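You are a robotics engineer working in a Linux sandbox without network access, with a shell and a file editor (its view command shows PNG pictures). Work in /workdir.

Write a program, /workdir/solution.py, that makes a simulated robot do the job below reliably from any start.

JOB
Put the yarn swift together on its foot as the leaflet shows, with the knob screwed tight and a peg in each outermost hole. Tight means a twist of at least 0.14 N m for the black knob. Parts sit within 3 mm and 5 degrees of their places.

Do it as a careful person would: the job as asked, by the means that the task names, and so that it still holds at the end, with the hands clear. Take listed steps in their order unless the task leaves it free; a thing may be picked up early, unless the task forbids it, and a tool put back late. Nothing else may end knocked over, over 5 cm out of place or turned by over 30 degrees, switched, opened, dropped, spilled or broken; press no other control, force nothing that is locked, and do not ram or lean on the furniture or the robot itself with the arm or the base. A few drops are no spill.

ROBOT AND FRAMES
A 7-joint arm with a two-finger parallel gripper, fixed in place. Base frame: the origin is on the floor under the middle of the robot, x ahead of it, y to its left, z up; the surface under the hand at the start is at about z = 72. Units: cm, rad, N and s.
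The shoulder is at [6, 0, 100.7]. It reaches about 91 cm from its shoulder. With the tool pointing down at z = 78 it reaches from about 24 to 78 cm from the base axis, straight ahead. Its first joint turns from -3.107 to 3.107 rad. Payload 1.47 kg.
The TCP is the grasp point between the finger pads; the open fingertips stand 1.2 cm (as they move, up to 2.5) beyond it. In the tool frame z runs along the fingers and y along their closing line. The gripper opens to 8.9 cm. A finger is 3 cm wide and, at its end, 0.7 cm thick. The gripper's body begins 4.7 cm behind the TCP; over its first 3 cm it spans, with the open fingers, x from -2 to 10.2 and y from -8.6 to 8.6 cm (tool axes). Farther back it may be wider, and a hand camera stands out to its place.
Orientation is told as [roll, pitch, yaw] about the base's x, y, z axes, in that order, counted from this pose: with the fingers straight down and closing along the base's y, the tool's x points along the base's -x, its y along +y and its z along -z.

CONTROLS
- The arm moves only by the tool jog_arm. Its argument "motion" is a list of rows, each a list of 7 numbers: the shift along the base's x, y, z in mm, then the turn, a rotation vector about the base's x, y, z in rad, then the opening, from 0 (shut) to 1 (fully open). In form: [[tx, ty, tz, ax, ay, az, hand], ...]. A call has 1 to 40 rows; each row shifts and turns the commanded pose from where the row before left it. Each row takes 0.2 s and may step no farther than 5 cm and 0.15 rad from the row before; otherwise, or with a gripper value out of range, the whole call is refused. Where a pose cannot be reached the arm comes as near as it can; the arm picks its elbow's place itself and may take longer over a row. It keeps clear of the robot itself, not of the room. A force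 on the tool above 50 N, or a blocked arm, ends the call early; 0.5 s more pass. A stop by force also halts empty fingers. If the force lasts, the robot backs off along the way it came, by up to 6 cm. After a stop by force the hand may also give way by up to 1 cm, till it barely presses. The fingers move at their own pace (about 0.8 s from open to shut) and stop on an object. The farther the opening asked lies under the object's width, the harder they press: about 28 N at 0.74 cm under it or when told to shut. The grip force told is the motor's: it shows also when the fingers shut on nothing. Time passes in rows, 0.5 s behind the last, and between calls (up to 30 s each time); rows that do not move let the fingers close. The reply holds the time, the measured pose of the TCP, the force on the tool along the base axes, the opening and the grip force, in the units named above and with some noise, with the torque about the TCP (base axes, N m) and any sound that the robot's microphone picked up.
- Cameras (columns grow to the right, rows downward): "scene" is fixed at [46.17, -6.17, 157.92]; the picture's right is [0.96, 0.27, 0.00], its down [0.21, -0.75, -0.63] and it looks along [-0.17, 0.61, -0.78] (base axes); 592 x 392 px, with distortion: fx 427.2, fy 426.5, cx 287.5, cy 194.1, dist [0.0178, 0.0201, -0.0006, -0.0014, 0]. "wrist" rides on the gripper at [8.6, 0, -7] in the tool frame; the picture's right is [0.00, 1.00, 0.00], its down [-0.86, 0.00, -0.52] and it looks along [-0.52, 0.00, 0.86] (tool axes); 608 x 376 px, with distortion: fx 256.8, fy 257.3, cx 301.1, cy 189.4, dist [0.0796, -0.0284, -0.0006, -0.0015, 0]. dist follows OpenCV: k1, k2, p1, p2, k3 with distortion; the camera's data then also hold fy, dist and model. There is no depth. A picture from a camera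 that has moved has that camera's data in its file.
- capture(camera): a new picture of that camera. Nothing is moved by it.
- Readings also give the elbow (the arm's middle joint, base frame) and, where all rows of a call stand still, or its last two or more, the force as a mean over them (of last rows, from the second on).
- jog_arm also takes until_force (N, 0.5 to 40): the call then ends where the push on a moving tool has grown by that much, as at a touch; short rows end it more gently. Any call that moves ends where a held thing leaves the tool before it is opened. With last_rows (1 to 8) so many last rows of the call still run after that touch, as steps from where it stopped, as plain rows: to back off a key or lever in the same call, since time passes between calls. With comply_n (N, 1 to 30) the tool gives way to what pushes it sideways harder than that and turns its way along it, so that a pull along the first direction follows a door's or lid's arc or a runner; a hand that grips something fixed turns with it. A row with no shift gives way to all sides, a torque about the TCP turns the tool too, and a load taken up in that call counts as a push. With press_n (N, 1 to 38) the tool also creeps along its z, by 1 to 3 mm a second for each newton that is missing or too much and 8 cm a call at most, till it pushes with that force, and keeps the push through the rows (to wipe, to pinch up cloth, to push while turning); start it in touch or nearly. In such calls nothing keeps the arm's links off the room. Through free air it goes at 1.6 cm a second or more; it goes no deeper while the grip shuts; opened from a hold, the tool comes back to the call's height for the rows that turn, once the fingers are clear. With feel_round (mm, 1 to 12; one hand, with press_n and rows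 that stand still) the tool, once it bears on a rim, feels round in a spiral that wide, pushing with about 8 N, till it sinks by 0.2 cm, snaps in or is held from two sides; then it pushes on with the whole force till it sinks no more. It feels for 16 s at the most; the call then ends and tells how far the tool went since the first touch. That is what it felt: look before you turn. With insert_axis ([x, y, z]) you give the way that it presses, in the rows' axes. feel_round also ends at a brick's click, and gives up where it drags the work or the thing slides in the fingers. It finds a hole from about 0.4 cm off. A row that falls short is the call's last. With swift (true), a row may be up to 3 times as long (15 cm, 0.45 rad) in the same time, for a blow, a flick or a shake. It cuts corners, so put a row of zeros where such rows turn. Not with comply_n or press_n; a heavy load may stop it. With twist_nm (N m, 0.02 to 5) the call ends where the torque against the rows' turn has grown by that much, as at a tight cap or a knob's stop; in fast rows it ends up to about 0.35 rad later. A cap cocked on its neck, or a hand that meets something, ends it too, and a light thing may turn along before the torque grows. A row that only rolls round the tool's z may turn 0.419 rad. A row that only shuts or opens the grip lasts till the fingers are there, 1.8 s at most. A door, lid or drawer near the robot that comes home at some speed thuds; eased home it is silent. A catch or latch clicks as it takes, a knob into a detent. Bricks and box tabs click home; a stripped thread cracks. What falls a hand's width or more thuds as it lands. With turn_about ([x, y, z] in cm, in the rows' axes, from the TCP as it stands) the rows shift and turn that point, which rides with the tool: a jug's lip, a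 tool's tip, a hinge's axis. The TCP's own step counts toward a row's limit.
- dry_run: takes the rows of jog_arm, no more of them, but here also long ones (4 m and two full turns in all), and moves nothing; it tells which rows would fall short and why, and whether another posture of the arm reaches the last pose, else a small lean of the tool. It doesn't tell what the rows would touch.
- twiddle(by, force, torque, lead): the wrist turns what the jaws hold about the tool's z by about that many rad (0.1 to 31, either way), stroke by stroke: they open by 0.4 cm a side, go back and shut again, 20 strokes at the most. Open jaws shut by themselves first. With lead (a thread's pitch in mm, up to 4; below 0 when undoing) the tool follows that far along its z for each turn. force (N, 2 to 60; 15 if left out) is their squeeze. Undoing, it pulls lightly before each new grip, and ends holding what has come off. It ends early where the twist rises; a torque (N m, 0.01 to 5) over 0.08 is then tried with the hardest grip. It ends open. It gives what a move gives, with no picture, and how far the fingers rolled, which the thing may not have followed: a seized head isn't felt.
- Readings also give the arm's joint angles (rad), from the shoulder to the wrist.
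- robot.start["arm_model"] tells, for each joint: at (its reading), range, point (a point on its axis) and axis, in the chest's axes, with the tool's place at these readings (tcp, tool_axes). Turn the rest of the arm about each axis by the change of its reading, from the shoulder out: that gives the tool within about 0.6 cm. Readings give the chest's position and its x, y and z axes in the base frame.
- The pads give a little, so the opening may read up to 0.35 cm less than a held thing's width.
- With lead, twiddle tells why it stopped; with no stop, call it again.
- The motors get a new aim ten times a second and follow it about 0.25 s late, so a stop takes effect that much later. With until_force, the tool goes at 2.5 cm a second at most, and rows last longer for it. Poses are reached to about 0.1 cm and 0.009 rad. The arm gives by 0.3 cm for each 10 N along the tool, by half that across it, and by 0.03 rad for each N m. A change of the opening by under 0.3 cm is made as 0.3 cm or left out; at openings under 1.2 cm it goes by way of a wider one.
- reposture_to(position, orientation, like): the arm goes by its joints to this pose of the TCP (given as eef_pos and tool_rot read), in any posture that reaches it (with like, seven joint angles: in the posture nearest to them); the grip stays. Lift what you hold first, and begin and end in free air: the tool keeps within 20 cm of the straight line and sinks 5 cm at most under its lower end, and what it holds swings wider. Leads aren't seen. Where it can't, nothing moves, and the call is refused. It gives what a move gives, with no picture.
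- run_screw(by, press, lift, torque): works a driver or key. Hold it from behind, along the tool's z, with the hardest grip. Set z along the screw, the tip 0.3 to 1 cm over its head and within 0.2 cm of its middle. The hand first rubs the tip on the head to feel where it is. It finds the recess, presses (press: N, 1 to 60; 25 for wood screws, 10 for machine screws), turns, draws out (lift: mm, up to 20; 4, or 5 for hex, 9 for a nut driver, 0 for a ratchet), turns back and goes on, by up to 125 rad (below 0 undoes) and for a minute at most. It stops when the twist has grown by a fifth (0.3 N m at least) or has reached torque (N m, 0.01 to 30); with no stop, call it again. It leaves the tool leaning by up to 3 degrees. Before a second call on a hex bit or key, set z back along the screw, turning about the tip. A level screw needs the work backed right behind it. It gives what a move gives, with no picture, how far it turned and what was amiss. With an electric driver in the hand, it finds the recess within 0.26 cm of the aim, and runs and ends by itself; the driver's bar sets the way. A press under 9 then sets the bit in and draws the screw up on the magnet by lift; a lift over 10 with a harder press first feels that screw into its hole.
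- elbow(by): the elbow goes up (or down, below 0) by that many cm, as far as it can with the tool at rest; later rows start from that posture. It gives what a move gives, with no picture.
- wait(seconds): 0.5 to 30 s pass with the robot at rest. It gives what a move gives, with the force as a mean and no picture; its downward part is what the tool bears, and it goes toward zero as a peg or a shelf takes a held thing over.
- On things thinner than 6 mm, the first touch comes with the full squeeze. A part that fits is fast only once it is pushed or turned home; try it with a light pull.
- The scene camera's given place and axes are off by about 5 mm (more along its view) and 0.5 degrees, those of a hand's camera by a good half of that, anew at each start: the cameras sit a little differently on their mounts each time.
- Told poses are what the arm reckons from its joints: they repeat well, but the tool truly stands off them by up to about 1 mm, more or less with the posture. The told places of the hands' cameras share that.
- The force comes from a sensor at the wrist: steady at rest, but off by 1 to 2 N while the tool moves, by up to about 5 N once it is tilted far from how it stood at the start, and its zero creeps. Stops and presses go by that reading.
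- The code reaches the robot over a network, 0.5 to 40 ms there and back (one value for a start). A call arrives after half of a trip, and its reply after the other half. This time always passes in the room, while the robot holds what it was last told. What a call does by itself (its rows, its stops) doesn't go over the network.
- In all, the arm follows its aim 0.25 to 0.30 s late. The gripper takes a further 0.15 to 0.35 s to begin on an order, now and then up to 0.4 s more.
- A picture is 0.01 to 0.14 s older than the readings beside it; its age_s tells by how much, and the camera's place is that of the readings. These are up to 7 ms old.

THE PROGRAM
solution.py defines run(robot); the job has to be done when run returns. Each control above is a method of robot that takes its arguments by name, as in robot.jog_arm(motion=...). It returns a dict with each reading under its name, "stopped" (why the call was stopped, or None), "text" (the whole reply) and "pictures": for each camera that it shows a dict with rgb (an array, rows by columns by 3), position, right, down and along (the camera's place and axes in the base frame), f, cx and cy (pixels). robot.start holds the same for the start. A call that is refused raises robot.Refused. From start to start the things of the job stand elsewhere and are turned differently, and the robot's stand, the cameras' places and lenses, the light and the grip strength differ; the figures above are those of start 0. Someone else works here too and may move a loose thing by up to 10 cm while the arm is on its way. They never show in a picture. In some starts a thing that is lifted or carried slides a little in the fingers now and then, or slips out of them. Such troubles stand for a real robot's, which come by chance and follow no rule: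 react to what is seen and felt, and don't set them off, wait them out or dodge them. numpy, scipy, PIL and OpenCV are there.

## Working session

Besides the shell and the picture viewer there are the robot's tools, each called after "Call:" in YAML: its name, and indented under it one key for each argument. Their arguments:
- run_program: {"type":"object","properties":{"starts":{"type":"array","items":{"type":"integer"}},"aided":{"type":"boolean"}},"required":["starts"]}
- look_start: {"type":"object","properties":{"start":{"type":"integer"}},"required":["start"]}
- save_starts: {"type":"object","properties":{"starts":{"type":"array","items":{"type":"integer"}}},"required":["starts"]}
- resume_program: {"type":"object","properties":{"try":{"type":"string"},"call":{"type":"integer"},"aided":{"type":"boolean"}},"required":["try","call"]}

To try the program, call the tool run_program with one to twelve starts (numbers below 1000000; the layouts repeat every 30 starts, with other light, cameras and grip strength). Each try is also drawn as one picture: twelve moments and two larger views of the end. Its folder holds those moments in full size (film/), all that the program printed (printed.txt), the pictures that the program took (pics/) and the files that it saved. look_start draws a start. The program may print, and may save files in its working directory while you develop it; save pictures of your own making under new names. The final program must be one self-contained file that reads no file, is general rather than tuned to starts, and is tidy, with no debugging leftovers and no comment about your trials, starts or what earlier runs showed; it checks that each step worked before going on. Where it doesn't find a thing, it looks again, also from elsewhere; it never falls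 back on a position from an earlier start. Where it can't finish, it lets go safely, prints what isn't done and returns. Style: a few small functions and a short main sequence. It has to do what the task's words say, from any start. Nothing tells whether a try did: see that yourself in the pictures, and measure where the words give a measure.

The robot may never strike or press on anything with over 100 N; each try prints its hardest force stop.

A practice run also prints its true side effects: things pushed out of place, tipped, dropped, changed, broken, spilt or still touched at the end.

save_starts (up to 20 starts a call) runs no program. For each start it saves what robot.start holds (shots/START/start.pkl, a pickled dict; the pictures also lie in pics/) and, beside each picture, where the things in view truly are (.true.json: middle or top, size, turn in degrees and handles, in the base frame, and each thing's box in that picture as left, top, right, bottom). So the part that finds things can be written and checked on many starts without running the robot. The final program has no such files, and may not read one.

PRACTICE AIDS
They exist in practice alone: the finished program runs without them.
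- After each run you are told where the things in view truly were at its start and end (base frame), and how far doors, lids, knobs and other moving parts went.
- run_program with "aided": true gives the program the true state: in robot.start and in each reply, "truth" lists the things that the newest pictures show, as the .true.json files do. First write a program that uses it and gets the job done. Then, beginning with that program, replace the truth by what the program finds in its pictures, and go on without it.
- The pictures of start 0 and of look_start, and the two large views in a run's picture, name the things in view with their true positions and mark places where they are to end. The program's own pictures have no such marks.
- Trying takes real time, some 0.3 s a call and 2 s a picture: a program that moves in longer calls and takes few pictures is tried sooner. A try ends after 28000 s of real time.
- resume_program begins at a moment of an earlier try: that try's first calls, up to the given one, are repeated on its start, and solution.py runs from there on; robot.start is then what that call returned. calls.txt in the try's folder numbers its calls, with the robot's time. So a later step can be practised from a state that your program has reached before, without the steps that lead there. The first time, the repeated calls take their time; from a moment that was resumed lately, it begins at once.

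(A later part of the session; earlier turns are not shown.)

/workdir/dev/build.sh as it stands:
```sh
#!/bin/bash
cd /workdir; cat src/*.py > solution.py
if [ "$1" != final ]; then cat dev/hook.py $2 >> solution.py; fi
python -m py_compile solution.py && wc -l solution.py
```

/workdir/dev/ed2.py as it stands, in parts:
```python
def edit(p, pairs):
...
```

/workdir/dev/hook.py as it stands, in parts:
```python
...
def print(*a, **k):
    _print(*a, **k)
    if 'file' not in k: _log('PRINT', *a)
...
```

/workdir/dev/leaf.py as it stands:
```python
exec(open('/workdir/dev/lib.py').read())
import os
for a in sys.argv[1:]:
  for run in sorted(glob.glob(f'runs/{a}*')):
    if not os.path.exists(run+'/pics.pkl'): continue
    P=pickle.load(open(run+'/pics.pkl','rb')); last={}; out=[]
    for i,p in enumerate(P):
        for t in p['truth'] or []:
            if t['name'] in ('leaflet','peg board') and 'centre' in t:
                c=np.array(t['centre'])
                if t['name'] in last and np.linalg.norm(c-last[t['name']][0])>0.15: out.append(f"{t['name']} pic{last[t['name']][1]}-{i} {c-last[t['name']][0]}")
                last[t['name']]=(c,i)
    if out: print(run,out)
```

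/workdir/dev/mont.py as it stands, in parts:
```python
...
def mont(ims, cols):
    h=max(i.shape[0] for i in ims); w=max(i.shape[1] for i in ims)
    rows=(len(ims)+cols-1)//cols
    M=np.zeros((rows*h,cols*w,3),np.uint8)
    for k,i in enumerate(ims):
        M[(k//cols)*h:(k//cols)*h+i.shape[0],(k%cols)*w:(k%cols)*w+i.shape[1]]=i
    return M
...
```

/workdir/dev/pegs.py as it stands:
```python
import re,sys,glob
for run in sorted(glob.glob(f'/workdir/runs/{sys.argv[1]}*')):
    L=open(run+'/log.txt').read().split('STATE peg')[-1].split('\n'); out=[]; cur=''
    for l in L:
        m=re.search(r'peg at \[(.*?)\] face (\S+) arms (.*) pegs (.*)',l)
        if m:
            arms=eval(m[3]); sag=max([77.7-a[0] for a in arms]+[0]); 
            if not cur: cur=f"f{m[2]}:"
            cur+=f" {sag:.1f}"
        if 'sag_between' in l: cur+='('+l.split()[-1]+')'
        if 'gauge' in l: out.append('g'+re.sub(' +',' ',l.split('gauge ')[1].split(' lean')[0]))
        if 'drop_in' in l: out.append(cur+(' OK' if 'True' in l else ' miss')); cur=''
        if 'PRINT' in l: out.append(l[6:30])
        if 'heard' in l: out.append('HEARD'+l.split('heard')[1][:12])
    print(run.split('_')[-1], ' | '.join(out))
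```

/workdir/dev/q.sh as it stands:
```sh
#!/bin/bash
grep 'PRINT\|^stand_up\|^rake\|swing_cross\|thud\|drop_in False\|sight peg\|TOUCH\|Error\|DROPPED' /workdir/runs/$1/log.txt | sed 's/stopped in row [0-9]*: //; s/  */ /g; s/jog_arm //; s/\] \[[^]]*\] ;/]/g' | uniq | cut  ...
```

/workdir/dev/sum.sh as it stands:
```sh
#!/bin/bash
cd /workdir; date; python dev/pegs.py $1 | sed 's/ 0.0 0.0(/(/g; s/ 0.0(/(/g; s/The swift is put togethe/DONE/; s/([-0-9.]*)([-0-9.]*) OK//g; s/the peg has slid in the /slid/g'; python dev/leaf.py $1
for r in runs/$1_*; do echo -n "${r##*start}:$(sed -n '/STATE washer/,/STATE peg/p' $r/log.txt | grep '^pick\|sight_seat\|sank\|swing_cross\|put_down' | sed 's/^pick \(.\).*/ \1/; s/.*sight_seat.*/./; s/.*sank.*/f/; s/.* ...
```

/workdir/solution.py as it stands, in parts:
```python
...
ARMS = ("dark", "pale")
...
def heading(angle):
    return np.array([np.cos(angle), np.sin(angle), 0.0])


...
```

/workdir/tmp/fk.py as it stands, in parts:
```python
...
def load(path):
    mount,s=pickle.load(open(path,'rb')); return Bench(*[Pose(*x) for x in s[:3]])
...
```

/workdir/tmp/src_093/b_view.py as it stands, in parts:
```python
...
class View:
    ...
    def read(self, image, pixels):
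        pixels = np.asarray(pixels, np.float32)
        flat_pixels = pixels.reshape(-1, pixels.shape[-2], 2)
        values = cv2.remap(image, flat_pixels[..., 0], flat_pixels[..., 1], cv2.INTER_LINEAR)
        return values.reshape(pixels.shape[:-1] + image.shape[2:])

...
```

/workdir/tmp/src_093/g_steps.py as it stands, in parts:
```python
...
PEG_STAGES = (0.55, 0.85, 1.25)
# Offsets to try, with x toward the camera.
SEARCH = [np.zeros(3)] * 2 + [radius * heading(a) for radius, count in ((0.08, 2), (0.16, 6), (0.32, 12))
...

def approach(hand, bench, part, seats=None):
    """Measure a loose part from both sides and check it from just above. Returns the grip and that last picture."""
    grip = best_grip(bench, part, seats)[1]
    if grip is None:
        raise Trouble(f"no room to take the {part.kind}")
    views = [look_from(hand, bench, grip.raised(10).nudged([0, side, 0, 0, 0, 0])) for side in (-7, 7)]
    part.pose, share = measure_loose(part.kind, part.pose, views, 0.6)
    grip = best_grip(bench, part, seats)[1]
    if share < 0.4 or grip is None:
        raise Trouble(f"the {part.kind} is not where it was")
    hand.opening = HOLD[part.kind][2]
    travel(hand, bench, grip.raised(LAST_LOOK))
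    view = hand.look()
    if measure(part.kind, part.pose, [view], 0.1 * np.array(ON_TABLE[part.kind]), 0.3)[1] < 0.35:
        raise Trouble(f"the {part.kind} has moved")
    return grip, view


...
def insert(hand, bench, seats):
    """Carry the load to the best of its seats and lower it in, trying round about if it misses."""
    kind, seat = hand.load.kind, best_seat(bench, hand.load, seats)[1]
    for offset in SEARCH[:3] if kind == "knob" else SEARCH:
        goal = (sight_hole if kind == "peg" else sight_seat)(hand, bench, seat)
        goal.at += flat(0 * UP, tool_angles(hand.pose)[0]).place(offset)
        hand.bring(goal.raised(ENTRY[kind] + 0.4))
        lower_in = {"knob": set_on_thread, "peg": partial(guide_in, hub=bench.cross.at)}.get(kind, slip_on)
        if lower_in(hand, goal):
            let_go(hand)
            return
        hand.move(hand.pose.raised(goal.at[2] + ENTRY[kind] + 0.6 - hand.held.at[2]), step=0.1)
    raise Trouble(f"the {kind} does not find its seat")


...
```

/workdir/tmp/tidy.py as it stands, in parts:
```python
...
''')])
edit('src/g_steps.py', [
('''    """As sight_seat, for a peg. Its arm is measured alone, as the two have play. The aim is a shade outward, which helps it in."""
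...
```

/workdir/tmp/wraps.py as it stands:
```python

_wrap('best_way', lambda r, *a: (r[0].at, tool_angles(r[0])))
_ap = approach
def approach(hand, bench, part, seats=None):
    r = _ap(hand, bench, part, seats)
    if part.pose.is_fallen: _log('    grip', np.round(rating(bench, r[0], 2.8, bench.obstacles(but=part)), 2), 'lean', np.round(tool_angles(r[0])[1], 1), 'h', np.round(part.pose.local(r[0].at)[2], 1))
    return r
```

```bash
cd /workdir; python - <<'EOF'
import glob,json,numpy as np
for f in sorted(glob.glob('runs/093_start18/pics/*_wrist.json'))[13:48]:
    j=json.load(open(f)); print(f[-14:-11],np.round(j['position'],1),np.round(j['along'],2),end=' | ')
EOF
echo; sed -n 55,80p runs/093_start18/calls.txt | tr '\n' ';'
```

```text
038 [43.5 47.2 91.6] [-0.33 -0.4  -0.86] | 054 [ 15.   58.2 113. ] [ 0.36 -0.37 -0.86] | 056 [ 42.9  49.6 114. ] [-0.3  -0.29 -0.91] | 059 [ 54.3  19.4 113.1] [-0.36  0.37 -0.86] | 062 [22.1 54.2 91.8] [-0.04 -0.52 -0.85] | 064 [36.1 53.1 91.8] [-0.04 -0.51 -0.86] | 067 [29.1 53.7 86.2] [-0.04 -0.51 -0.86] | 073 [43.3 36.4 91.6] [-0.42  0.32 -0.85] | 082 [43.3 36.5 91.7] [-0.4   0.32 -0.86] | 090 [43.3 36.4 91.6] [-0.42  0.32 -0.85] | 106 [43.4 36.4 91.6] [-0.42  0.32 -0.85] | 117 [43.2 36.4 91.6] [-0.4   0.32 -0.86] | 126 [43.2 36.5 91.6] [-0.41  0.32 -0.86] | 140 [43.4 36.4 91.5] [-0.42  0.32 -0.85] | 154 [43.4 36.4 91.6] [-0.41  0.32 -0.85] | 165 [43.4 36.4 91.5] [-0.42  0.31 -0.85] | 173 [43.3 36.4 91.6] [-0.41  0.32 -0.85] | 180 [43.3 36.5 91.6] [-0.41  0.31 -0.85] | 188 [43.3 36.5 91.6] [-0.42  0.32 -0.85] | 197 [43.4 36.5 91.6] [-0.42  0.31 -0.85] | 211 [43.3 36.4 91.6] [-0.41  0.32 -0.85] | 223 [43.2 36.6 91.9] [-0.41  0.31 -0.86] | 235 [43.2 36.4 92. ] [-0.4   0.32 -0.86] | 242 [43.2 36.5 91.9] [-0.4   0.31 -0.86] | 256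 [ 14.8  58.3 113. ] [ 0.36 -0.37 -0.85] | 258 [ 42.8  49.5 114. ] [-0.29 -0.28 -0.91] | 260 [ 54.4  19.2 113. ] [-0.36  0.37 -0.85] | 262 [26.1 77.6 93.5] [-0.24 -0.24 -0.94] | 264 [36.  68.6 93.6] [-0.24 -0.23 -0.94] | 267 [31.2 73.6 88. ] [-0.24 -0.24 -0.94] | 272 [39.9 43.2 93.5] [-0.21 -0.27 -0.94] | 288 [ 15.   58.2 113. ] [ 0.36 -0.37 -0.86] | 291 [ 42.7  49.5 113.9] [-0.29 -0.29 -0.91] | 293 [ 54.3  19.4 113. ] [-0.36  0.37 -0.86] | 295 [50.4 25.3 92.2] [-0.49 -0.17 -0.86] | 
55 139.4 s jog_arm;56 139.4 s capture;57 140.8 s jog_arm;58 142.6 s jog_arm;59 144.1 s jog_arm;60 145.2 s jog_arm;61 147.3 s jog_arm;62 149.7 s jog_arm;63 149.8 s capture;64 151.1 s jog_arm;65 152.9 s jog_arm;66 154.4 s jog_arm;67 155.6 s jog_arm;68 157.7 s jog_arm;69 160.1 s jog_arm;70 160.1 s capture;71 161.5 s jog_arm;72 163.2 s jog_arm;73 165.2 s jog_arm;74 167.2 s jog_arm;75 169.2 s jog_arm;76 171.2 s jog_arm;77 173.1 s jog_arm;78 175.1 s jog_arm;79 177.1 s jog_arm;80 178.6 s jog_arm;
```

```bash
cd /workdir && dev/build.sh dev tmp/wraps.py
```

```text
1607 solution.py
```

Call:
run_program:
  starts: [18,20]
  aided: true

```text
start 18: the program ran to its end; ended at 838 s after 339 calls; force stops 0; side effects: none; picture: runs/097_start18/film.png
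truly, at the start (base frame, cm): brass washer middle [42.2, 29.1, 73.4], turned -33.0 degrees; dark swift arm middle [28.6, 47.2, 72.9], turned 176.0 degrees; pale swift arm middle [28.6, 71.4, 72.9], turned -46.0 degrees; swift peg middle [53.1, 42.2, 77.5], turned -33.0 degrees; swift peg middle [49.9, 44.2, 77.5], turned -33.0 degrees; swift peg middle [51.0, 39.0, 77.5], turned -33.0 degrees; swift peg middle [47.8, 41.1, 77.5], turned -33.0 degrees; black knob middle [44.8, 15.8, 73.0], turned 9.0 degrees
truly, at the end (base frame, cm): dark swift arm middle [37.8, 40.7, 78.6], turned 52.0 degrees; pale swift arm middle [37.8, 40.7, 78.6], turned -38.0 degrees; swift peg middle [25.0, 50.6, 83.0], turned 40.0 degrees; swift peg middle [50.7, 30.8, 83.0], turned -29.0 degrees; swift peg middle [27.9, 27.9, 83.0], turned -112.0 degrees; swift peg middle [47.9, 53.5, 83.0], turned -62.0 degrees; black knob middle [37.8, 40.7, 80.6], turned 41.0 degrees; peg board middle [44.6, 32.9, 73.0], turned -33.0 degrees; leaflet middle [59.4, 57.1, 85.3], turned -46.0 degrees; light switch rocker middle [74.6, 57.7, 119.3], turned to 7.0 degrees (shut -7.0, open 7.0)
truly, parts that move: light switch rocker turns from -7 (shut) to 7 (open) degrees: 7 at the start, 7 to 7 on the way, 7 at the end
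the peg has slid in the fingers; looking again
The swift is put together.

start 20: the program ran to its end; ended at 737 s after 286 calls; force stops 0; side effects: none; picture: runs/097_start20/film.png
truly, at the start (base frame, cm): brass washer middle [53.7, 25.8, 73.4], turned -47.0 degrees; dark swift arm middle [34.0, 60.0, 72.9], turned -46.0 degrees; pale swift arm middle [26.0, 60.2, 72.9], turned 132.0 degrees; swift peg middle [67.4, 35.9, 77.5], turned -47.0 degrees; swift peg middle [64.8, 38.7, 77.5], turned -47.0 degrees; swift peg middle [64.6, 33.3, 77.5], turned -47.0 degrees; swift peg middle [62.0, 36.1, 77.5], turned -47.0 degrees; black knob middle [59.0, 32.8, 73.4], turned -168.0 degrees
truly, at the end (base frame, cm): dark swift arm middle [45.0, 40.6, 78.6], turned 30.0 degrees; pale swift arm middle [45.0, 40.7, 78.6], turned 120.0 degrees; swift peg middle [59.0, 48.8, 83.0], turned 11.0 degrees; swift peg middle [30.9, 32.5, 83.0], turned 103.0 degrees; swift peg middle [53.2, 26.6, 83.0], turned -49.0 degrees; swift peg middle [36.8, 54.6, 83.0], turned -15.0 degrees; black knob middle [44.9, 40.7, 80.6], turned -87.0 degrees; peg board middle [57.1, 28.9, 73.0], turned -47.0 degrees; leaflet middle [67.2, 55.3, 85.3], turned -43.0 degrees
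The swift is put together.
```

```bash
cd /workdir && dev/sum.sh 097; sed -n '/STATE dark/,/STATE pale/p' runs/097_start18/log.txt | sed 's/stopped in row [0-9]*: //; s/  */ /g; s/jog_arm //' | grep -v 'measure foot\|sight_seat' | cut -c1-170 | head -50
```

```text
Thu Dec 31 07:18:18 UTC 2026
start18 f-70: 0.0 0.3(0.30) miss | f-70:(0.04) | f90:(0.02) | f-90:(-0.01) | slid | f90:(0.05) | DONE
start20 f-90:(0.06) | f90:(0.03) | f-90:(0.00) | f60:(0.03) | DONE
18: w.f d....f p.f k. | 20: w.f kP d.f p. k. | 
STATE dark 48
pick dark
 [50] pic 16 [21.46, 45.65, 84.78] [0.002, 0.0, -1.648]
 [52] pic 17 [35.43, 44.63, 84.73] [0.0, -0.002, -1.639]
 measure dark [28.59 47.15 72. ] ang 85.7 tilt 0.0 moved [0. 0. 0.] share 0.91 views 2 | err [-0.01 -0.05 0. ] truetilt 0
 [54] pic 18 [28.42, 45.2, 79.23] [-0.002, -0.002, -1.648]
 measure dark [28.61 47.17 72. ] ang 85.8 tilt 0.0 moved [0.02 0.02 0. ] share 0.92 views 1 | err [ 0.01 -0.03 0. ] truetilt 0
 [55] t=127.6 [28.42, 45.23, 74.76] F [0.1, -0.4, -0.1] w 4.2 
insert
 [59] pic 19 [36.37, 41.75, 84.72] [0.007, 0.009, 2.489]
 measure dark [37.8 40.63 81.93] ang 142.7 tilt 0.7 moved [-0.11 0.08 -0.05] share 0.49 views 1 | err [-0.2 0.14 -0.07] truetilt 1
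 measure dark [37.8 40.63 81.93] ang 142.7 tilt 0.7 moved [-0.11 0.08 -0.05] share 0.49 views 1 | err [-0.2 0.14 -0.07] truetilt 1
 [64] t=145.9 [36.45, 41.74, 83.55] F [-0.2, -0.4, -0.1] w 2.6 TOUCH 
 [65] t=147.1 [36.45, 41.74, 83.55] F [-0.2, -0.2, 0.2] w 2.6 TOUCH 
 [68] pic 20 [36.51, 41.74, 84.71] [-0.003, -0.003, 2.489]
 measure dark [37.94 40.66 81.92] ang 142.7 tilt 0.4 moved [-0.1 0.08 -0.03] share 0.48 views 1 | err [-0.16 0.16 -0.08] truetilt 0
 measure dark [37.93 40.67 81.9 ] ang 142.7 tilt 0.3 moved [-0.01 0.01 0. ] share 0.48 views 1 | err [-0.17 0.16 -0.1 ] truetilt 0
 [74] t=162.1 [36.46, 41.75, 83.55] F [0.2, -0.3, 0.0] w 2.6 TOUCH 
 [75] t=163.2 [36.46, 41.75, 83.55] F [0.1, -0.2, 0.1] w 2.6 TOUCH 
 [78] pic 21 [36.51, 41.7, 84.7] [0.002, 0.004, 2.489]
 measure dark [37.97 40.57 81.62] ang 142.7 tilt 0.8 moved [-0.07 0.06 -0.33] share 0.48 views 1 | err [-0.12 0.07 0.02] truetilt 1
 measure dark [37.97 40.58 81.61] ang 142.7 tilt 0.7 moved [ 0.02 -0.02 -0.31] share 0.49 views 1 | err [-0.12 0.07 0.01] truetilt 1
 [82] t=174.3 [36.41, 41.72, 83.83] F [0.4, -0.1, 0.4] w 2.6 TOUCH 
 [83] t=175.3 [36.4, 41.72, 83.83] F [0.4, -0.1, 0.5] w 2.6 TOUCH 
 [86] pic 22 [36.32, 41.76, 84.93] [0.002, 0.014, 2.489]
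 measure dark [37.81 40.61 81.84] ang 142.7 tilt 0.2 moved [-0.06 0.05 -0.35] share 0.48 views 1 | err [-0.08 0.11 -0.06] truetilt 0
 measure dark [37.79 40.63 81.8 ] ang 142.7 tilt 0.1 moved [-0.01 0.01 -0.07] share 0.49 views 1 | err [-0.11 0.13 -0.1 ] truetilt 0
 [91] t=190.0 [36.27, 41.87, 82.64] F [-0.2, 0.4, -0.1] w 2.6 TOUCH 
 [92] t=191.1 [36.27, 41.87, 82.64] F [0.0, 0.3, -0.1] w 2.6 TOUCH 
 [93] t=197.9 [36.23, 41.95, 80.72] F [0.3, -0.1, 0.0] w 2.6 it sank and bears again, or is held from two sides [-0.06, 0.1, -1.89]
 [94] t=199.4 [36.22, 41.98, 80.82] F [0.2, 0.1, -1.0] w 2.6 
 let_go dark [37.7 40.82 77.73] F [0.2, 0.1, -1.0]
survey dark
 [100] pic 23 [20.82, 52.14, 105.89] [-0.002, 0.002, -0.794]
 [102] pic 24 [37.3, 44.14, 106.1] [0.004, 0.12, -2.37]
 [104] pic 25 [48.32, 25.68, 105.93] [-0.002, -0.002, 2.344]
 find_cross [142.]
 measure dark [37.87 40.62 77.7 ] ang 142.1 tilt 0.0 moved [0.05 0.09 0. ] share 0.74 views 3 | err [ 0.07 -0.08 0. ] truetilt 0
 measure dark [37.86 40.64 77.68] ang 142.0 tilt 0.4 moved [-0.01 0.02 -0.02] share 0.74 views 3 | err [ 0.07 -0.05 -0.02] truetilt 0
 is_seated True dark
 sight pale [28.62 71.28 72. ] [ 0.02 -0.12 0. ] ;
 sight knob [44.74 15.72 72. ] [-0.06 -0.08 0. ] ;
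 sight peg [47.79 40.99 72.5 ] [-0.01 -0.11 0. ] ; [53.08 42.09 72.5 ] [-0.02 -0.11 0. ] ; [50.99 38.93 72.5 ] [-0.01 -0.07 0. ] ; [49.89 44.17 72.5 ] [-0.01 -0.03 0. ] ;
STATE pale 104
```

```bash
cd /workdir && cat > tmp/armerr.py <<'EOF'
import glob,re,numpy as np
np.set_printoptions(suppress=True,precision=2,linewidth=200)
vec=lambda s:np.array([float(x) for x in s.split()])
for kind,nxt in (('washer','dark'),('dark','pale'),('pale','knob')):
    rows=[]
    for f in sorted(glob.glob('runs/0[5-9]*/log.txt')):
        t=open(f).read()
        if f'STATE {kind}' not in t or f'STATE {nxt}' not in t: continue
        t=t[t.index(f'STATE {kind}'):t.index(f'STATE {nxt}')]
        for seg in t.split('\ninsert')[1:]:
            seg=seg.split('\nsurvey')[0]
            g=re.findall(r'sight_seat \[([^\]]*)\]',seg); l=re.findall(r'let_go \w+ \[([^\]]*)\]',seg); y=re.findall(r'pic \d+ \[[^\]]*\] \[[^,]*, [^,]*, ([^\]]*)\]',seg)
            if g and l and 'put_down' not in seg:
                a=float(y[0])+np.pi; d=vec(l[0])-vec(g[-1]); rows.append([len(g),d[0]*np.cos(a)+d[1]*np.sin(a),-d[0]*np.sin(a)+d[1]*np.cos(a),'sank' in seg])
    R=np.array(rows); print(kind,len(R),'tries',np.bincount(R[:,0].astype(int)),'mean',R[:,1:3].mean(0),'sd',R[:,1:3].std(0)); print(R[R[:,0]>2][:,:3].T)
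EOF
python tmp/armerr.py
```

```text
washer 108 tries [  0 101   7] mean [-0.03 -0.  ] sd [0.05 0.03]
[]
dark 107 tries [ 0 90  9  0  6  0  0  2] mean [-0.04 -0.01] sd [0.07 0.04]
[[ 7.    4.    4.    4.    7.    4.    4.    4.  ]
 [-0.07 -0.21 -0.14 -0.11  0.05 -0.15 -0.06 -0.28]
 [ 0.09 -0.06 -0.07 -0.02  0.05 -0.    0.03  0.07]]
pale 107 tries [  0 107] mean [0.04 0.01] sd [0.05 0.04]
[]
```

```bash
cd /workdir && python - <<'EOF'
import sys; sys.path.insert(0,'dev'); from ed2 import edit
edit('src/g_steps.py', [
(('# Offsets to try, with x', '\n\ndef approach('),
'''# Offsets to try, with x toward the camera. An arm's place in the fingers is least sure along its length.
RINGS = np.array([radius * heading(a) for radius, count in ((0.0, 2), (0.08, 2), (0.16, 6), (0.32, 12))
                  for a in np.linspace(0, 2 * np.pi, count, endpoint=False)])
SEARCH = {"washer": RINGS, "knob": RINGS[:3], "peg": RINGS, **dict.fromkeys(ARMS, RINGS * (-2, 1, 1))}
'''),
('for offset in SEARCH[:3] if kind == "knob" else SEARCH:', 'for offset in SEARCH[kind]:')])
EOF
sed -n 8,20p src/g_steps.py; cp -r src tmp/src_098; dev/build.sh final; md5sum solution.py
```

```text
# Heights above its seat: where a part meets its mate, and under which it has passed every edge.
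ENTRY = {"washer": 3.5, "dark": 3.0, "pale": 2.1, "knob": 1.1, "peg": TENON}
CLEAR = {"washer": 0.8, "dark": 0.6, "pale": 0.5}
PEG_STAGES = (0.55, 0.85, 1.25)
# Offsets to try, with x toward the camera. An arm's place in the fingers is least sure along its length.
RINGS = np.array([radius * heading(a) for radius, count in ((0.0, 2), (0.08, 2), (0.16, 6), (0.32, 12))
                  for a in np.linspace(0, 2 * np.pi, count, endpoint=False)])
SEARCH = {"washer": RINGS, "knob": RINGS[:3], "peg": RINGS, **dict.fromkeys(ARMS, RINGS * (-2, 1, 1))}


def approach(hand, bench, part, seats=None):
    """Measure a loose part from both sides and check it from just above. Returns the grip and that last picture."""
    grip = best_grip(bench, part, seats)[1]
1516 solution.py
d7ac8f0d692656bc4d5a2df4c29761bd  solution.py
```

Call:
run_program:
  starts: [45,46,47,48,49,50,51,52,53,54]

```text
start 45: the program ran to its end; ended at 813 s after 322 calls; force stops 0; side effects: none; picture: runs/098_start45/film.png
truly, at the start (base frame, cm): brass washer middle [43.6, 16.1, 73.4], turned -41.0 degrees; dark swift arm middle [20.7, 53.7, 72.9], turned -47.0 degrees; pale swift arm middle [15.1, 59.3, 72.9], turned -39.0 degrees; swift peg middle [56.0, 27.7, 77.5], turned -41.0 degrees; swift peg middle [53.1, 30.2, 77.5], turned -41.0 degrees; swift peg middle [53.6, 24.8, 77.5], turned -41.0 degrees; swift peg middle [50.7, 27.3, 77.5], turned -41.0 degrees; black knob middle [42.4, 39.9, 73.0], turned -28.0 degrees; peg board middle [46.5, 19.5, 73.0], turned -41.0 degrees; leaflet middle [57.0, 52.4, 85.3], turned -44.0 degrees
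truly, at the end (base frame, cm): dark swift arm middle [34.3, 37.1, 78.6], turned 14.0 degrees; pale swift arm middle [34.3, 37.1, 78.6], turned -76.0 degrees; swift peg middle [18.6, 33.1, 83.0], turned 82.0 degrees; swift peg middle [50.0, 41.0, 83.0], turned 33.0 degrees; swift peg middle [30.2, 52.8, 83.0], turned -77.0 degrees; swift peg middle [38.3, 21.4, 83.0], turned -56.0 degrees; black knob middle [34.3, 37.1, 80.6], turned -92.0 degrees; peg board middle [46.5, 19.5, 73.0], turned -41.0 degrees; leaflet middle [57.0, 52.4, 85.3], turned -44.0 degrees
The swift is put together.

start 46: the program ran to its end; ended at 697 s after 266 calls; force stops 0; side effects: none; picture: runs/098_start46/film.png
truly, at the start (base frame, cm): brass washer middle [44.1, 24.6, 73.4], turned -44.0 degrees; dark swift arm middle [27.4, 50.1, 72.9], turned 107.0 degrees; pale swift arm middle [22.0, 71.2, 72.9], turned -48.0 degrees; swift peg middle [57.2, 35.4, 77.5], turned -44.0 degrees; swift peg middle [54.5, 38.1, 77.5], turned -44.0 degrees; swift peg middle [54.5, 32.7, 77.5], turned -44.0 degrees; swift peg middle [51.8, 35.3, 77.5], turned -44.0 degrees; black knob middle [38.9, 33.1, 73.0], turned -61.0 degrees
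truly, at the end (base frame, cm): dark swift arm middle [34.3, 44.2, 78.6], turned 82.0 degrees; pale swift arm middle [34.3, 44.2, 78.6], turned -8.0 degrees; swift peg middle [18.2, 46.4, 83.0], turned 70.0 degrees; swift peg middle [50.4, 42.0, 83.0], turned 90.0 degrees; swift peg middle [32.1, 28.1, 83.0], turned -84.0 degrees; swift peg middle [36.6, 60.3, 83.0], turned -52.0 degrees; black knob middle [34.3, 44.2, 80.6], turned -10.0 degrees; peg board middle [47.2, 27.8, 73.0], turned -44.0 degrees; leaflet middle [57.3, 60.2, 85.3], turned -45.0 degrees; light switch rocker middle [71.1, 61.2, 119.3], turned to 7.0 degrees (shut -7.0, open 7.0)
truly, parts that move: light switch rocker turns from -7 (shut) to 7 (open) degrees: 7 at the start, 7 to 7 on the way, 7 at the end
The swift is put together.

start 47: the program ran to its end; ended at 738 s after 288 calls; force stops 0; side effects: none; picture: runs/098_start47/film.png
truly, at the start (base frame, cm): brass washer middle [43.0, 26.3, 73.4], turned -58.0 degrees; dark swift arm middle [29.0, 61.6, 72.9], turned -48.0 degrees; pale swift arm middle [19.9, 65.0, 72.9], turned -46.0 degrees; swift peg middle [58.4, 33.7, 77.5], turned -58.0 degrees; swift peg middle [56.4, 36.9, 77.5], turned -58.0 degrees; swift peg middle [55.2, 31.7, 77.5], turned -58.0 degrees; swift peg middle [53.1, 34.9, 77.5], turned -58.0 degrees; black knob middle [27.8, 44.7, 73.0], turned -61.0 degrees; peg board middle [46.9, 28.7, 73.0], turned -58.0 degrees
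truly, at the end (base frame, cm): dark swift arm middle [37.9, 40.7, 78.6], turned 22.0 degrees; pale swift arm middle [37.9, 40.7, 78.6], turned -67.0 degrees; swift peg middle [31.8, 55.7, 83.0], turned -24.0 degrees; swift peg middle [43.9, 25.6, 83.0], turned -76.0 degrees; swift peg middle [23.0, 34.4, 83.0], turned 95.0 degrees; swift peg middle [52.8, 47.1, 83.0], turned 14.0 degrees; black knob middle [37.8, 40.7, 80.6], turned 150.0 degrees; peg board middle [46.9, 28.7, 73.0], turned -58.0 degrees; leaflet middle [60.4, 55.7, 85.3], turned -46.0 degrees
The swift is put together.

start 48: the program ran to its end; ended at 848 s after 328 calls; force stops 0; side effects: none; picture: runs/098_start48/film.png
truly, at the start (base frame, cm): brass washer middle [42.2, 29.1, 73.4], turned -33.0 degrees; dark swift arm middle [28.6, 47.2, 72.9], turned 176.0 degrees; pale swift arm middle [28.6, 71.4, 72.9], turned -46.0 degrees; swift peg middle [53.1, 42.2, 77.5], turned -33.0 degrees; swift peg middle [49.9, 44.2, 77.5], turned -33.0 degrees; swift peg middle [51.0, 39.0, 77.5], turned -33.0 degrees; swift peg middle [47.8, 41.1, 77.5], turned -33.0 degrees; black knob middle [44.8, 15.8, 73.0], turned 9.0 degrees; peg board middle [44.6, 32.9, 73.0], turned -33.0 degrees; leaflet middle [59.4, 57.1, 85.3], turned -46.0 degrees
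truly, at the end (base frame, cm): dark swift arm middle [37.8, 40.7, 78.6], turned 53.0 degrees; pale swift arm middle [37.9, 40.7, 78.6], turned -38.0 degrees; swift peg middle [25.0, 50.6, 83.0], turned 41.0 degrees; swift peg middle [50.7, 30.8, 83.0], turned -30.0 degrees; swift peg middle [28.0, 27.8, 83.0], turned -112.0 degrees; swift peg middle [47.8, 53.6, 83.0], turned -62.0 degrees; black knob middle [37.8, 40.7, 80.6], turned 38.0 degrees; peg board middle [44.6, 32.9, 73.0], turned -33.0 degrees; leaflet middle [59.4, 57.1, 85.3], turned -46.0 degrees
the peg has slid in the fingers; looking again
The swift is put together.

start 49: the program ran to its end; ended at 709 s after 250 calls; force stops 0; side effects: none; picture: runs/098_start49/film.png
truly, at the start (base frame, cm): brass washer middle [53.3, 20.7, 73.4], turned -23.0 degrees; dark swift arm middle [35.3, 39.4, 72.9], turned -18.0 degrees; pale swift arm middle [28.8, 56.4, 72.9], turned -39.0 degrees; swift peg middle [61.5, 35.6, 77.5], turned -23.0 degrees; swift peg middle [58.0, 37.0, 77.5], turned -23.0 degrees; swift peg middle [60.1, 32.1, 77.5], turned -23.0 degrees; swift peg middle [56.5, 33.5, 77.5], turned -23.0 degrees; black knob middle [53.5, 6.9, 73.0], turned -93.0 degrees
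truly, at the end (base frame, cm): dark swift arm middle [44.9, 33.6, 78.6], turned -127.0 degrees; pale swift arm middle [44.9, 33.7, 78.6], turned -38.0 degrees; swift peg middle [62.7, 36.1, 77.6], turned -18.0 degrees; swift peg middle [58.1, 37.2, 77.5], turned -15.0 degrees; swift peg middle [60.1, 32.3, 77.5], turned 1.0 degrees; swift peg middle [60.2, 34.0, 74.8], turned -101.0 degrees; black knob middle [44.9, 33.6, 80.6], turned -57.0 degrees; light switch rocker middle [81.7, 50.6, 119.3], turned to 7.0 degrees (shut -7.0, open 7.0); peg board middle [55.0, 25.0, 73.0], turned -23.0 degrees; leaflet middle [65.3, 52.3, 85.3], turned -46.0 degrees
truly, parts that move: light switch rocker turns from -7 (shut) to 7 (open) degrees: 7 at the start, 7 to 7 on the way, 7 at the end
a part slipped out of the fingers; looking again
the peg has slid in the fingers; looking again
a part slipped out of the fingers; looking again
Not done: peg (not found: peg)

start 50: the program ran to its end; ended at 792 s after 297 calls; force stops 0; side effects: none; picture: runs/098_start50/film.png
truly, at the start (base frame, cm): brass washer middle [53.7, 25.8, 73.4], turned -47.0 degrees; dark swift arm middle [34.0, 60.0, 72.9], turned -46.0 degrees; pale swift arm middle [26.0, 60.2, 72.9], turned 132.0 degrees; swift peg middle [67.4, 35.9, 77.5], turned -47.0 degrees; swift peg middle [64.8, 38.7, 77.5], turned -47.0 degrees; swift peg middle [64.6, 33.3, 77.5], turned -47.0 degrees; swift peg middle [62.0, 36.1, 77.5], turned -47.0 degrees; black knob middle [59.0, 32.8, 73.4], turned -168.0 degrees
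truly, at the end (base frame, cm): dark swift arm middle [45.0, 40.7, 78.6], turned 31.0 degrees; pale swift arm middle [45.0, 40.6, 78.6], turned 121.0 degrees; swift peg middle [58.8, 49.1, 83.0], turned 12.0 degrees; swift peg middle [31.2, 32.2, 83.0], turned 104.0 degrees; swift peg middle [53.3, 26.8, 83.0], turned -48.0 degrees; swift peg middle [36.6, 54.6, 83.0], turned -105.0 degrees; black knob middle [44.9, 40.7, 80.6], turned -106.0 degrees; peg board middle [57.1, 28.8, 73.0], turned -48.0 degrees; leaflet middle [67.2, 55.3, 85.3], turned -43.0 degrees
The swift is put together.

start 51: the program ran to its end; ended at 736 s after 286 calls; force stops 0; side effects: none; picture: runs/098_start51/film.png
truly, at the start (base frame, cm): brass washer middle [34.6, 25.1, 73.4], turned -45.0 degrees; dark swift arm middle [13.3, 60.8, 72.9], turned -43.0 degrees; pale swift arm middle [14.9, 70.7, 72.9], turned -43.0 degrees; swift peg middle [47.9, 35.7, 77.5], turned -45.0 degrees; swift peg middle [45.3, 38.4, 77.5], turned -45.0 degrees; swift peg middle [45.2, 33.0, 77.5], turned -45.0 degrees; swift peg middle [42.6, 35.7, 77.5], turned -45.0 degrees; black knob middle [23.4, 28.3, 73.0], turned -62.0 degrees; peg board middle [37.8, 28.3, 73.0], turned -45.0 degrees
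truly, at the end (base frame, cm): dark swift arm middle [27.3, 44.2, 78.6], turned 22.0 degrees; pale swift arm middle [27.2, 44.3, 78.6], turned -68.0 degrees; swift peg middle [42.3, 50.5, 83.0], turned 67.0 degrees; swift peg middle [12.3, 38.1, 83.0], turned 28.0 degrees; swift peg middle [21.2, 59.3, 83.0], turned 8.0 degrees; swift peg middle [33.3, 29.2, 83.0], turned -62.0 degrees; black knob middle [27.2, 44.2, 80.6], turned -105.0 degrees; peg board middle [37.8, 28.3, 73.0], turned -45.0 degrees; leaflet middle [50.0, 58.9, 85.3], turned -49.0 degrees; light switch rocker middle [64.0, 61.2, 119.3], turned to 7.0 degrees (shut -7.0, open 7.0)
truly, parts that move: light switch rocker turns from -7 (shut) to 7 (open) degrees: 7 at the start, 7 to 7 on the way, 7 at the end
The swift is put together.

start 52: the program ran to its end; ended at 690 s after 259 calls; force stops 0; side effects: none; picture: runs/098_start52/film.png
truly, at the start (base frame, cm): brass washer middle [58.6, 16.3, 73.4], turned -45.0 degrees; dark swift arm middle [36.2, 53.1, 72.9], turned -44.0 degrees; pale swift arm middle [35.6, 61.7, 72.9], turned 131.0 degrees; swift peg middle [71.9, 27.0, 77.5], turned -45.0 degrees; swift peg middle [69.2, 29.7, 77.5], turned -45.0 degrees; swift peg middle [69.2, 24.3, 77.5], turned -45.0 degrees; swift peg middle [66.5, 27.0, 77.5], turned -45.0 degrees; black knob middle [53.1, 47.1, 73.0], turned -102.0 degrees; peg board middle [61.8, 19.5, 73.0], turned -45.0 degrees; leaflet middle [71.2, 50.7, 85.3], turned -46.0 degrees
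truly, at the end (base frame, cm): dark swift arm middle [48.5, 37.2, 78.6], turned -75.0 degrees; pale swift arm middle [48.4, 37.2, 78.6], turned -165.0 degrees; swift peg middle [64.1, 41.5, 83.0], turned 12.0 degrees; swift peg middle [32.9, 32.9, 83.0], turned 92.0 degrees; swift peg middle [44.2, 52.8, 83.0], turned -29.0 degrees; swift peg middle [52.7, 21.5, 83.0], turned -62.0 degrees; black knob middle [48.4, 37.1, 80.6], turned -43.0 degrees; peg board middle [61.8, 19.5, 73.0], turned -45.0 degrees; leaflet middle [71.2, 50.7, 85.3], turned -46.0 degrees
The swift is put together.

start 53: the program ran to its end; ended at 699 s after 271 calls; force stops 0; side effects: none; picture: runs/098_start53/film.png
truly, at the start (base frame, cm): brass washer middle [45.7, 28.7, 73.4], turned -52.0 degrees; dark swift arm middle [25.4, 54.4, 72.9], turned -46.0 degrees; pale swift arm middle [19.6, 63.7, 72.9], turned -41.0 degrees; swift peg middle [60.2, 37.6, 77.5], turned -52.0 degrees; swift peg middle [57.8, 40.6, 77.5], turned -52.0 degrees; swift peg middle [57.2, 35.3, 77.5], turned -52.0 degrees; swift peg middle [54.8, 38.3, 77.5], turned -52.0 degrees; black knob middle [32.7, 30.4, 73.0], turned -167.0 degrees
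truly, at the end (base frame, cm): dark swift arm middle [37.8, 40.6, 78.6], turned 37.0 degrees; pale swift arm middle [37.9, 40.6, 78.6], turned -53.0 degrees; swift peg middle [47.6, 27.7, 83.0], turned -44.0 degrees; swift peg middle [28.1, 53.6, 83.0], turned -97.0 degrees; swift peg middle [50.8, 50.4, 83.0], turned 46.0 degrees; swift peg middle [24.9, 30.9, 83.0], turned -35.0 degrees; black knob middle [37.8, 40.7, 80.6], turned -71.0 degrees; peg board middle [49.2, 31.5, 73.0], turned -52.0 degrees; leaflet middle [61.6, 55.9, 85.3], turned -46.0 degrees; light switch rocker middle [74.6, 57.7, 119.3], turned to 7.0 degrees (shut -7.0, open 7.0)
truly, parts that move: light switch rocker turns from -7 (shut) to 7 (open) degrees: 7 at the start, 7 to 7 on the way, 7 at the end
The swift is put together.

start 54: the program ran to its end; ended at 733 s after 283 calls; force stops 0; side effects: none; picture: runs/098_start54/film.png
truly, at the start (base frame, cm): brass washer middle [58.8, 22.2, 73.4], turned -20.0 degrees; dark swift arm middle [38.8, 58.0, 72.9], turned -49.0 degrees; pale swift arm middle [31.3, 60.6, 72.9], turned -40.0 degrees; swift peg middle [66.2, 37.5, 77.5], turned -20.0 degrees; swift peg middle [62.7, 38.8, 77.5], turned -20.0 degrees; swift peg middle [65.0, 33.9, 77.5], turned -20.0 degrees; swift peg middle [61.4, 35.2, 77.5], turned -20.0 degrees; black knob middle [50.5, 11.7, 73.0], turned -68.0 degrees; peg board middle [60.3, 26.4, 73.0], turned -20.0 degrees
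truly, at the end (base frame, cm): dark swift arm middle [48.5, 37.1, 78.6], turned -134.0 degrees; pale swift arm middle [48.4, 37.1, 78.6], turned -44.0 degrees; swift peg middle [60.1, 25.7, 83.0], turned -3.0 degrees; swift peg middle [36.9, 48.4, 83.0], turned 37.0 degrees; swift peg middle [37.3, 25.4, 83.0], turned -124.0 degrees; swift peg middle [59.6, 48.8, 83.0], turned -23.0 degrees; black knob middle [48.4, 37.1, 80.6], turned -33.0 degrees; peg board middle [60.3, 26.4, 73.0], turned -20.0 degrees; leaflet middle [71.1, 53.1, 85.3], turned -47.0 degrees
The swift is put together.
```

```bash
cd /workdir; awk '{printf "%s:%s ", $1, substr($4,1,1)}' runs/098_start49/calls.txt | cut -c900-; ls runs/098_start49/pics | grep png | tail -28 | tr '\n' ' '; cat dev/mont.py
```

```text
 169:j 170:t 171:t 172:t 173:j 174:j 175:j 176:c 177:j 178:c 179:j 180:c 181:j 182:c 183:j 184:c 185:j 186:c 187:j 188:j 189:j 190:j 191:c 192:j 193:c 194:j 195:j 196:j 197:j 198:j 199:j 200:j 201:j 202:c 203:j 204:c 205:j 206:c 207:j 208:c 209:j 210:c 211:j 212:c 213:j 214:j 215:j 216:j 217:j 218:j 219:c 220:j 221:c 222:j 223:c 224:j 225:j 226:c 227:j 228:j 229:j 230:c 231:j 232:j 233:c 234:j 235:j 236:j 237:c 238:j 239:j 240:c 241:j 242:j 243:c 244:j 245:j 246:c 247:j 248:c 249:j 250:c 
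179_wrist.png 185_wrist.png 213_wrist.png 215_wrist.png 217_wrist.png 219_wrist.png 221_wrist.png 224_wrist.png 229_wrist.png 231_wrist.png 241_wrist.png 243_wrist.png 245_wrist.png 247_wrist.png 249_wrist.png 251_wrist.png 259_wrist.png 261_wrist.png 263_wrist.png 266_wrist.png 271_wrist.png 274_wrist.png 278_wrist.png 281_wrist.png 284_wrist.png 288_wrist.png 290_wrist.png 292_wrist.png import pickle, numpy as np, cv2, sys
def mont(ims, cols):
    h=max(i.shape[0] for i in ims); w=max(i.shape[1] for i in ims)
    rows=(len(ims)+cols-1)//cols
    M=np.zeros((rows*h,cols*w,3),np.uint8)
    for k,i in enumerate(ims):
        M[(k//cols)*h:(k//cols)*h+i.shape[0],(k%cols)*w:(k%cols)*w+i.shape[1]]=i
    return M
if __name__=='__main__':
  for cam in ['scene','wrist']:
    for g,rng in enumerate([range(0,9),range(9,15)]):
        ims=[]
        for s in rng:
            d=pickle.load(open(f'shots/{s}/start.pkl','rb'))
            im=np.ascontiguousarray(d['pictures'][cam]['rgb'][:,:,::-1])
            cv2.putText(im,str(s),(5,25),0,0.9,(0,255,255),2)
            ims.append(im)
        cv2.imwrite(f'tmp/m_{cam}{g}.png',mont(ims,3))
```

```bash
cd /workdir && python - <<'EOF'
import sys; sys.path.insert(0,'dev')
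from mont import mont
import cv2,numpy as np,json
ims=[]
for n in (224,229,231,241,243,245):
    im=np.ascontiguousarray(cv2.imread(f'runs/098_start49/pics/{n}_wrist.png')[::-1,::-1]); cv2.putText(im,str(n),(5,366),0,.7,(0,255,255),2); ims.append(im)
    print(n,np.round(json.load(open(f'runs/098_start49/pics/{n}_wrist.json'))['position'],1))
cv2.imwrite('tmp/a.png',mont(ims,2))
EOF
sed -n 184,203p runs/098_start49/calls.txt | tr '\n' ';'
```

```text
224 [67.5 34.6 94.9]
229 [ 60.   42.4 100. ]
231 [66.6 34.8 93.9]
241 [ 22.3  51.3 113. ]
243 [ 50.   42.3 114. ]
245 [ 61.1  12.2 113. ]
184 551.6 s capture;185 555.2 s jog_arm;186 555.2 s capture;187 559.7 s jog_arm;188 561.4 s jog_arm;189 563.2 s jog_arm;190 567.1 s jog_arm;191 567.2 s capture;192 571.2 s jog_arm;193 571.2 s capture;194 572.6 s jog_arm;195 574.4 s jog_arm;196 578.8 s jog_arm;197 580.4 s jog_arm;198 582.0 s jog_arm;199 583.9 s jog_arm;200 586.1 s jog_arm;201 590.4 s jog_arm;202 590.5 s capture;203 594.2 s jog_arm;
```

View /workdir/tmp/a.png

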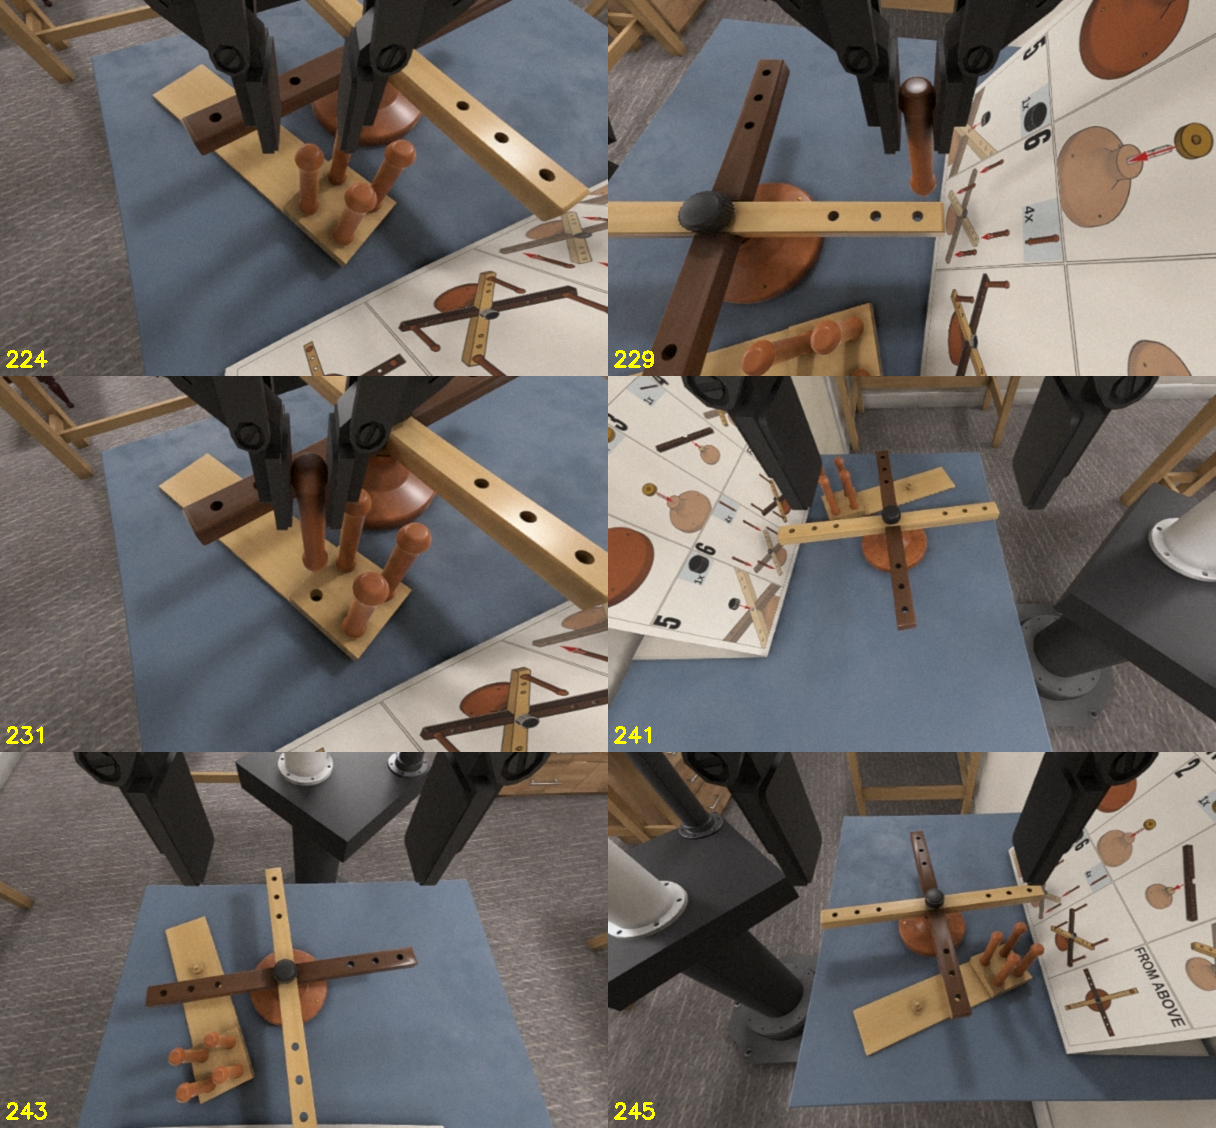

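```bash
cd /workdir && python - <<'EOF'
import sys; sys.path.insert(0,'dev')
from mont import mont
import cv2,numpy as np,json
ims=[]
for n in (251,261,263,274):
    im=np.ascontiguousarray(cv2.imread(f'runs/098_start49/pics/{n}_wrist.png')[::-1,::-1]); cv2.putText(im,str(n),(5,366),0,.7,(0,255,255),2); ims.append(im)
cv2.imwrite('tmp/a.png',mont(ims,2))
EOF
sed -n 212,220p runs/098_start49/calls.txt | tr '\n' ';'; cat tmp/slips.py | head -30
```

```text
212 612.4 s capture;213 616.8 s jog_arm;214 618.5 s jog_arm;215 620.0 s jog_arm;216 622.0 s jog_arm;217 623.9 s jog_arm;218 628.3 s jog_arm;219 628.3 s capture;220 632.1 s jog_arm;import glob,re,collections
seen={}; runs=set()
for f in sorted(glob.glob('runs/0[3-7]*/log.txt')):
    t=open(f).read()
    if 'STATE washer' not in t or 'DROPPED' in t: continue
    s=f.split('start')[1].split('/')[0]; runs.add(s); kind=None; n=0
    for l in t.split('\n'):
        if l.startswith('pick '): kind=l.split()[1]; n+=1
        if 'held thing left' in l: seen.setdefault((s,kind),(f[5:8],n,re.search(r'row \d+',l)[0]))
print(len(runs), collections.Counter(k for s,k in seen)); print(seen)
```

View /workdir/tmp/a.png

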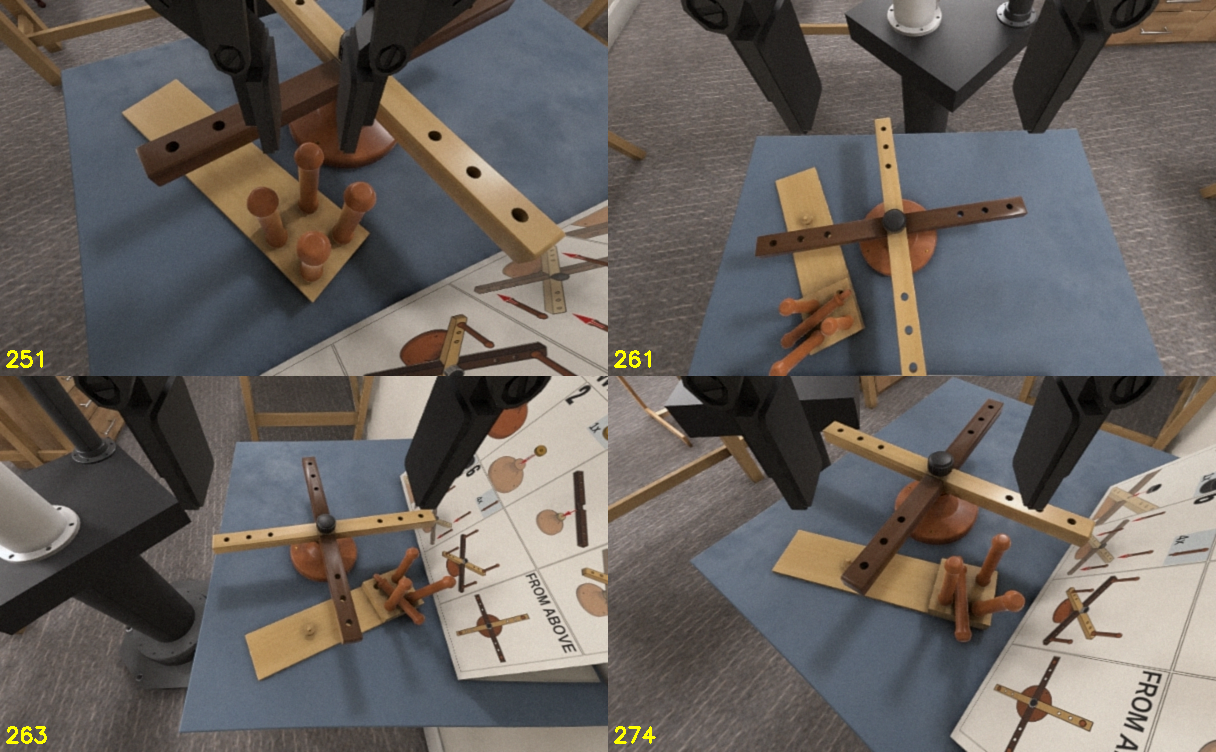

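```bash
cd /workdir; cat > tmp/slips2.py <<'EOF'
import glob,re,collections,numpy as np
seen={}; runs=set(); picks=collections.Counter()
for f in sorted(glob.glob('runs/0[3-9]*/log.txt')):
    t=open(f).read()
    if 'STATE washer' not in t: continue
    t=t.split('DROPPED')[0]
    s=f.split('start')[1].split('/')[0]; new=s not in runs; runs.add(s); kind=None; n=0; last=None
    for l in t.split('\n'):
        if l.startswith('pick '): kind=l.split()[1]; n+=1; picks[kind]+=new; last=None
        m=re.search(r'\[(\d+)\] jog_arm t=([\d.]+) \[([^\]]*)\]',l)
        if m:
            p=np.array(eval(m[3]))
            if last is None: last=(int(m[1]),float(m[2]),p)
            if 'held thing left' in l: seen.setdefault((s,kind,n),f"{kind} c+{int(m[1])-last[0]} dt {float(m[2])-last[1]:.1f} up {p[2]-last[2][2]:.0f} aside {np.linalg.norm((p-last[2])[:2]):.0f}")
print(len(runs),picks); print('\n'.join(f'{k[0]} {v}' for k,v in seen.items()))
EOF
python tmp/slips2.py | paste - - - | column -t -s$'\t'
```

```text
bash: column: command not found
```

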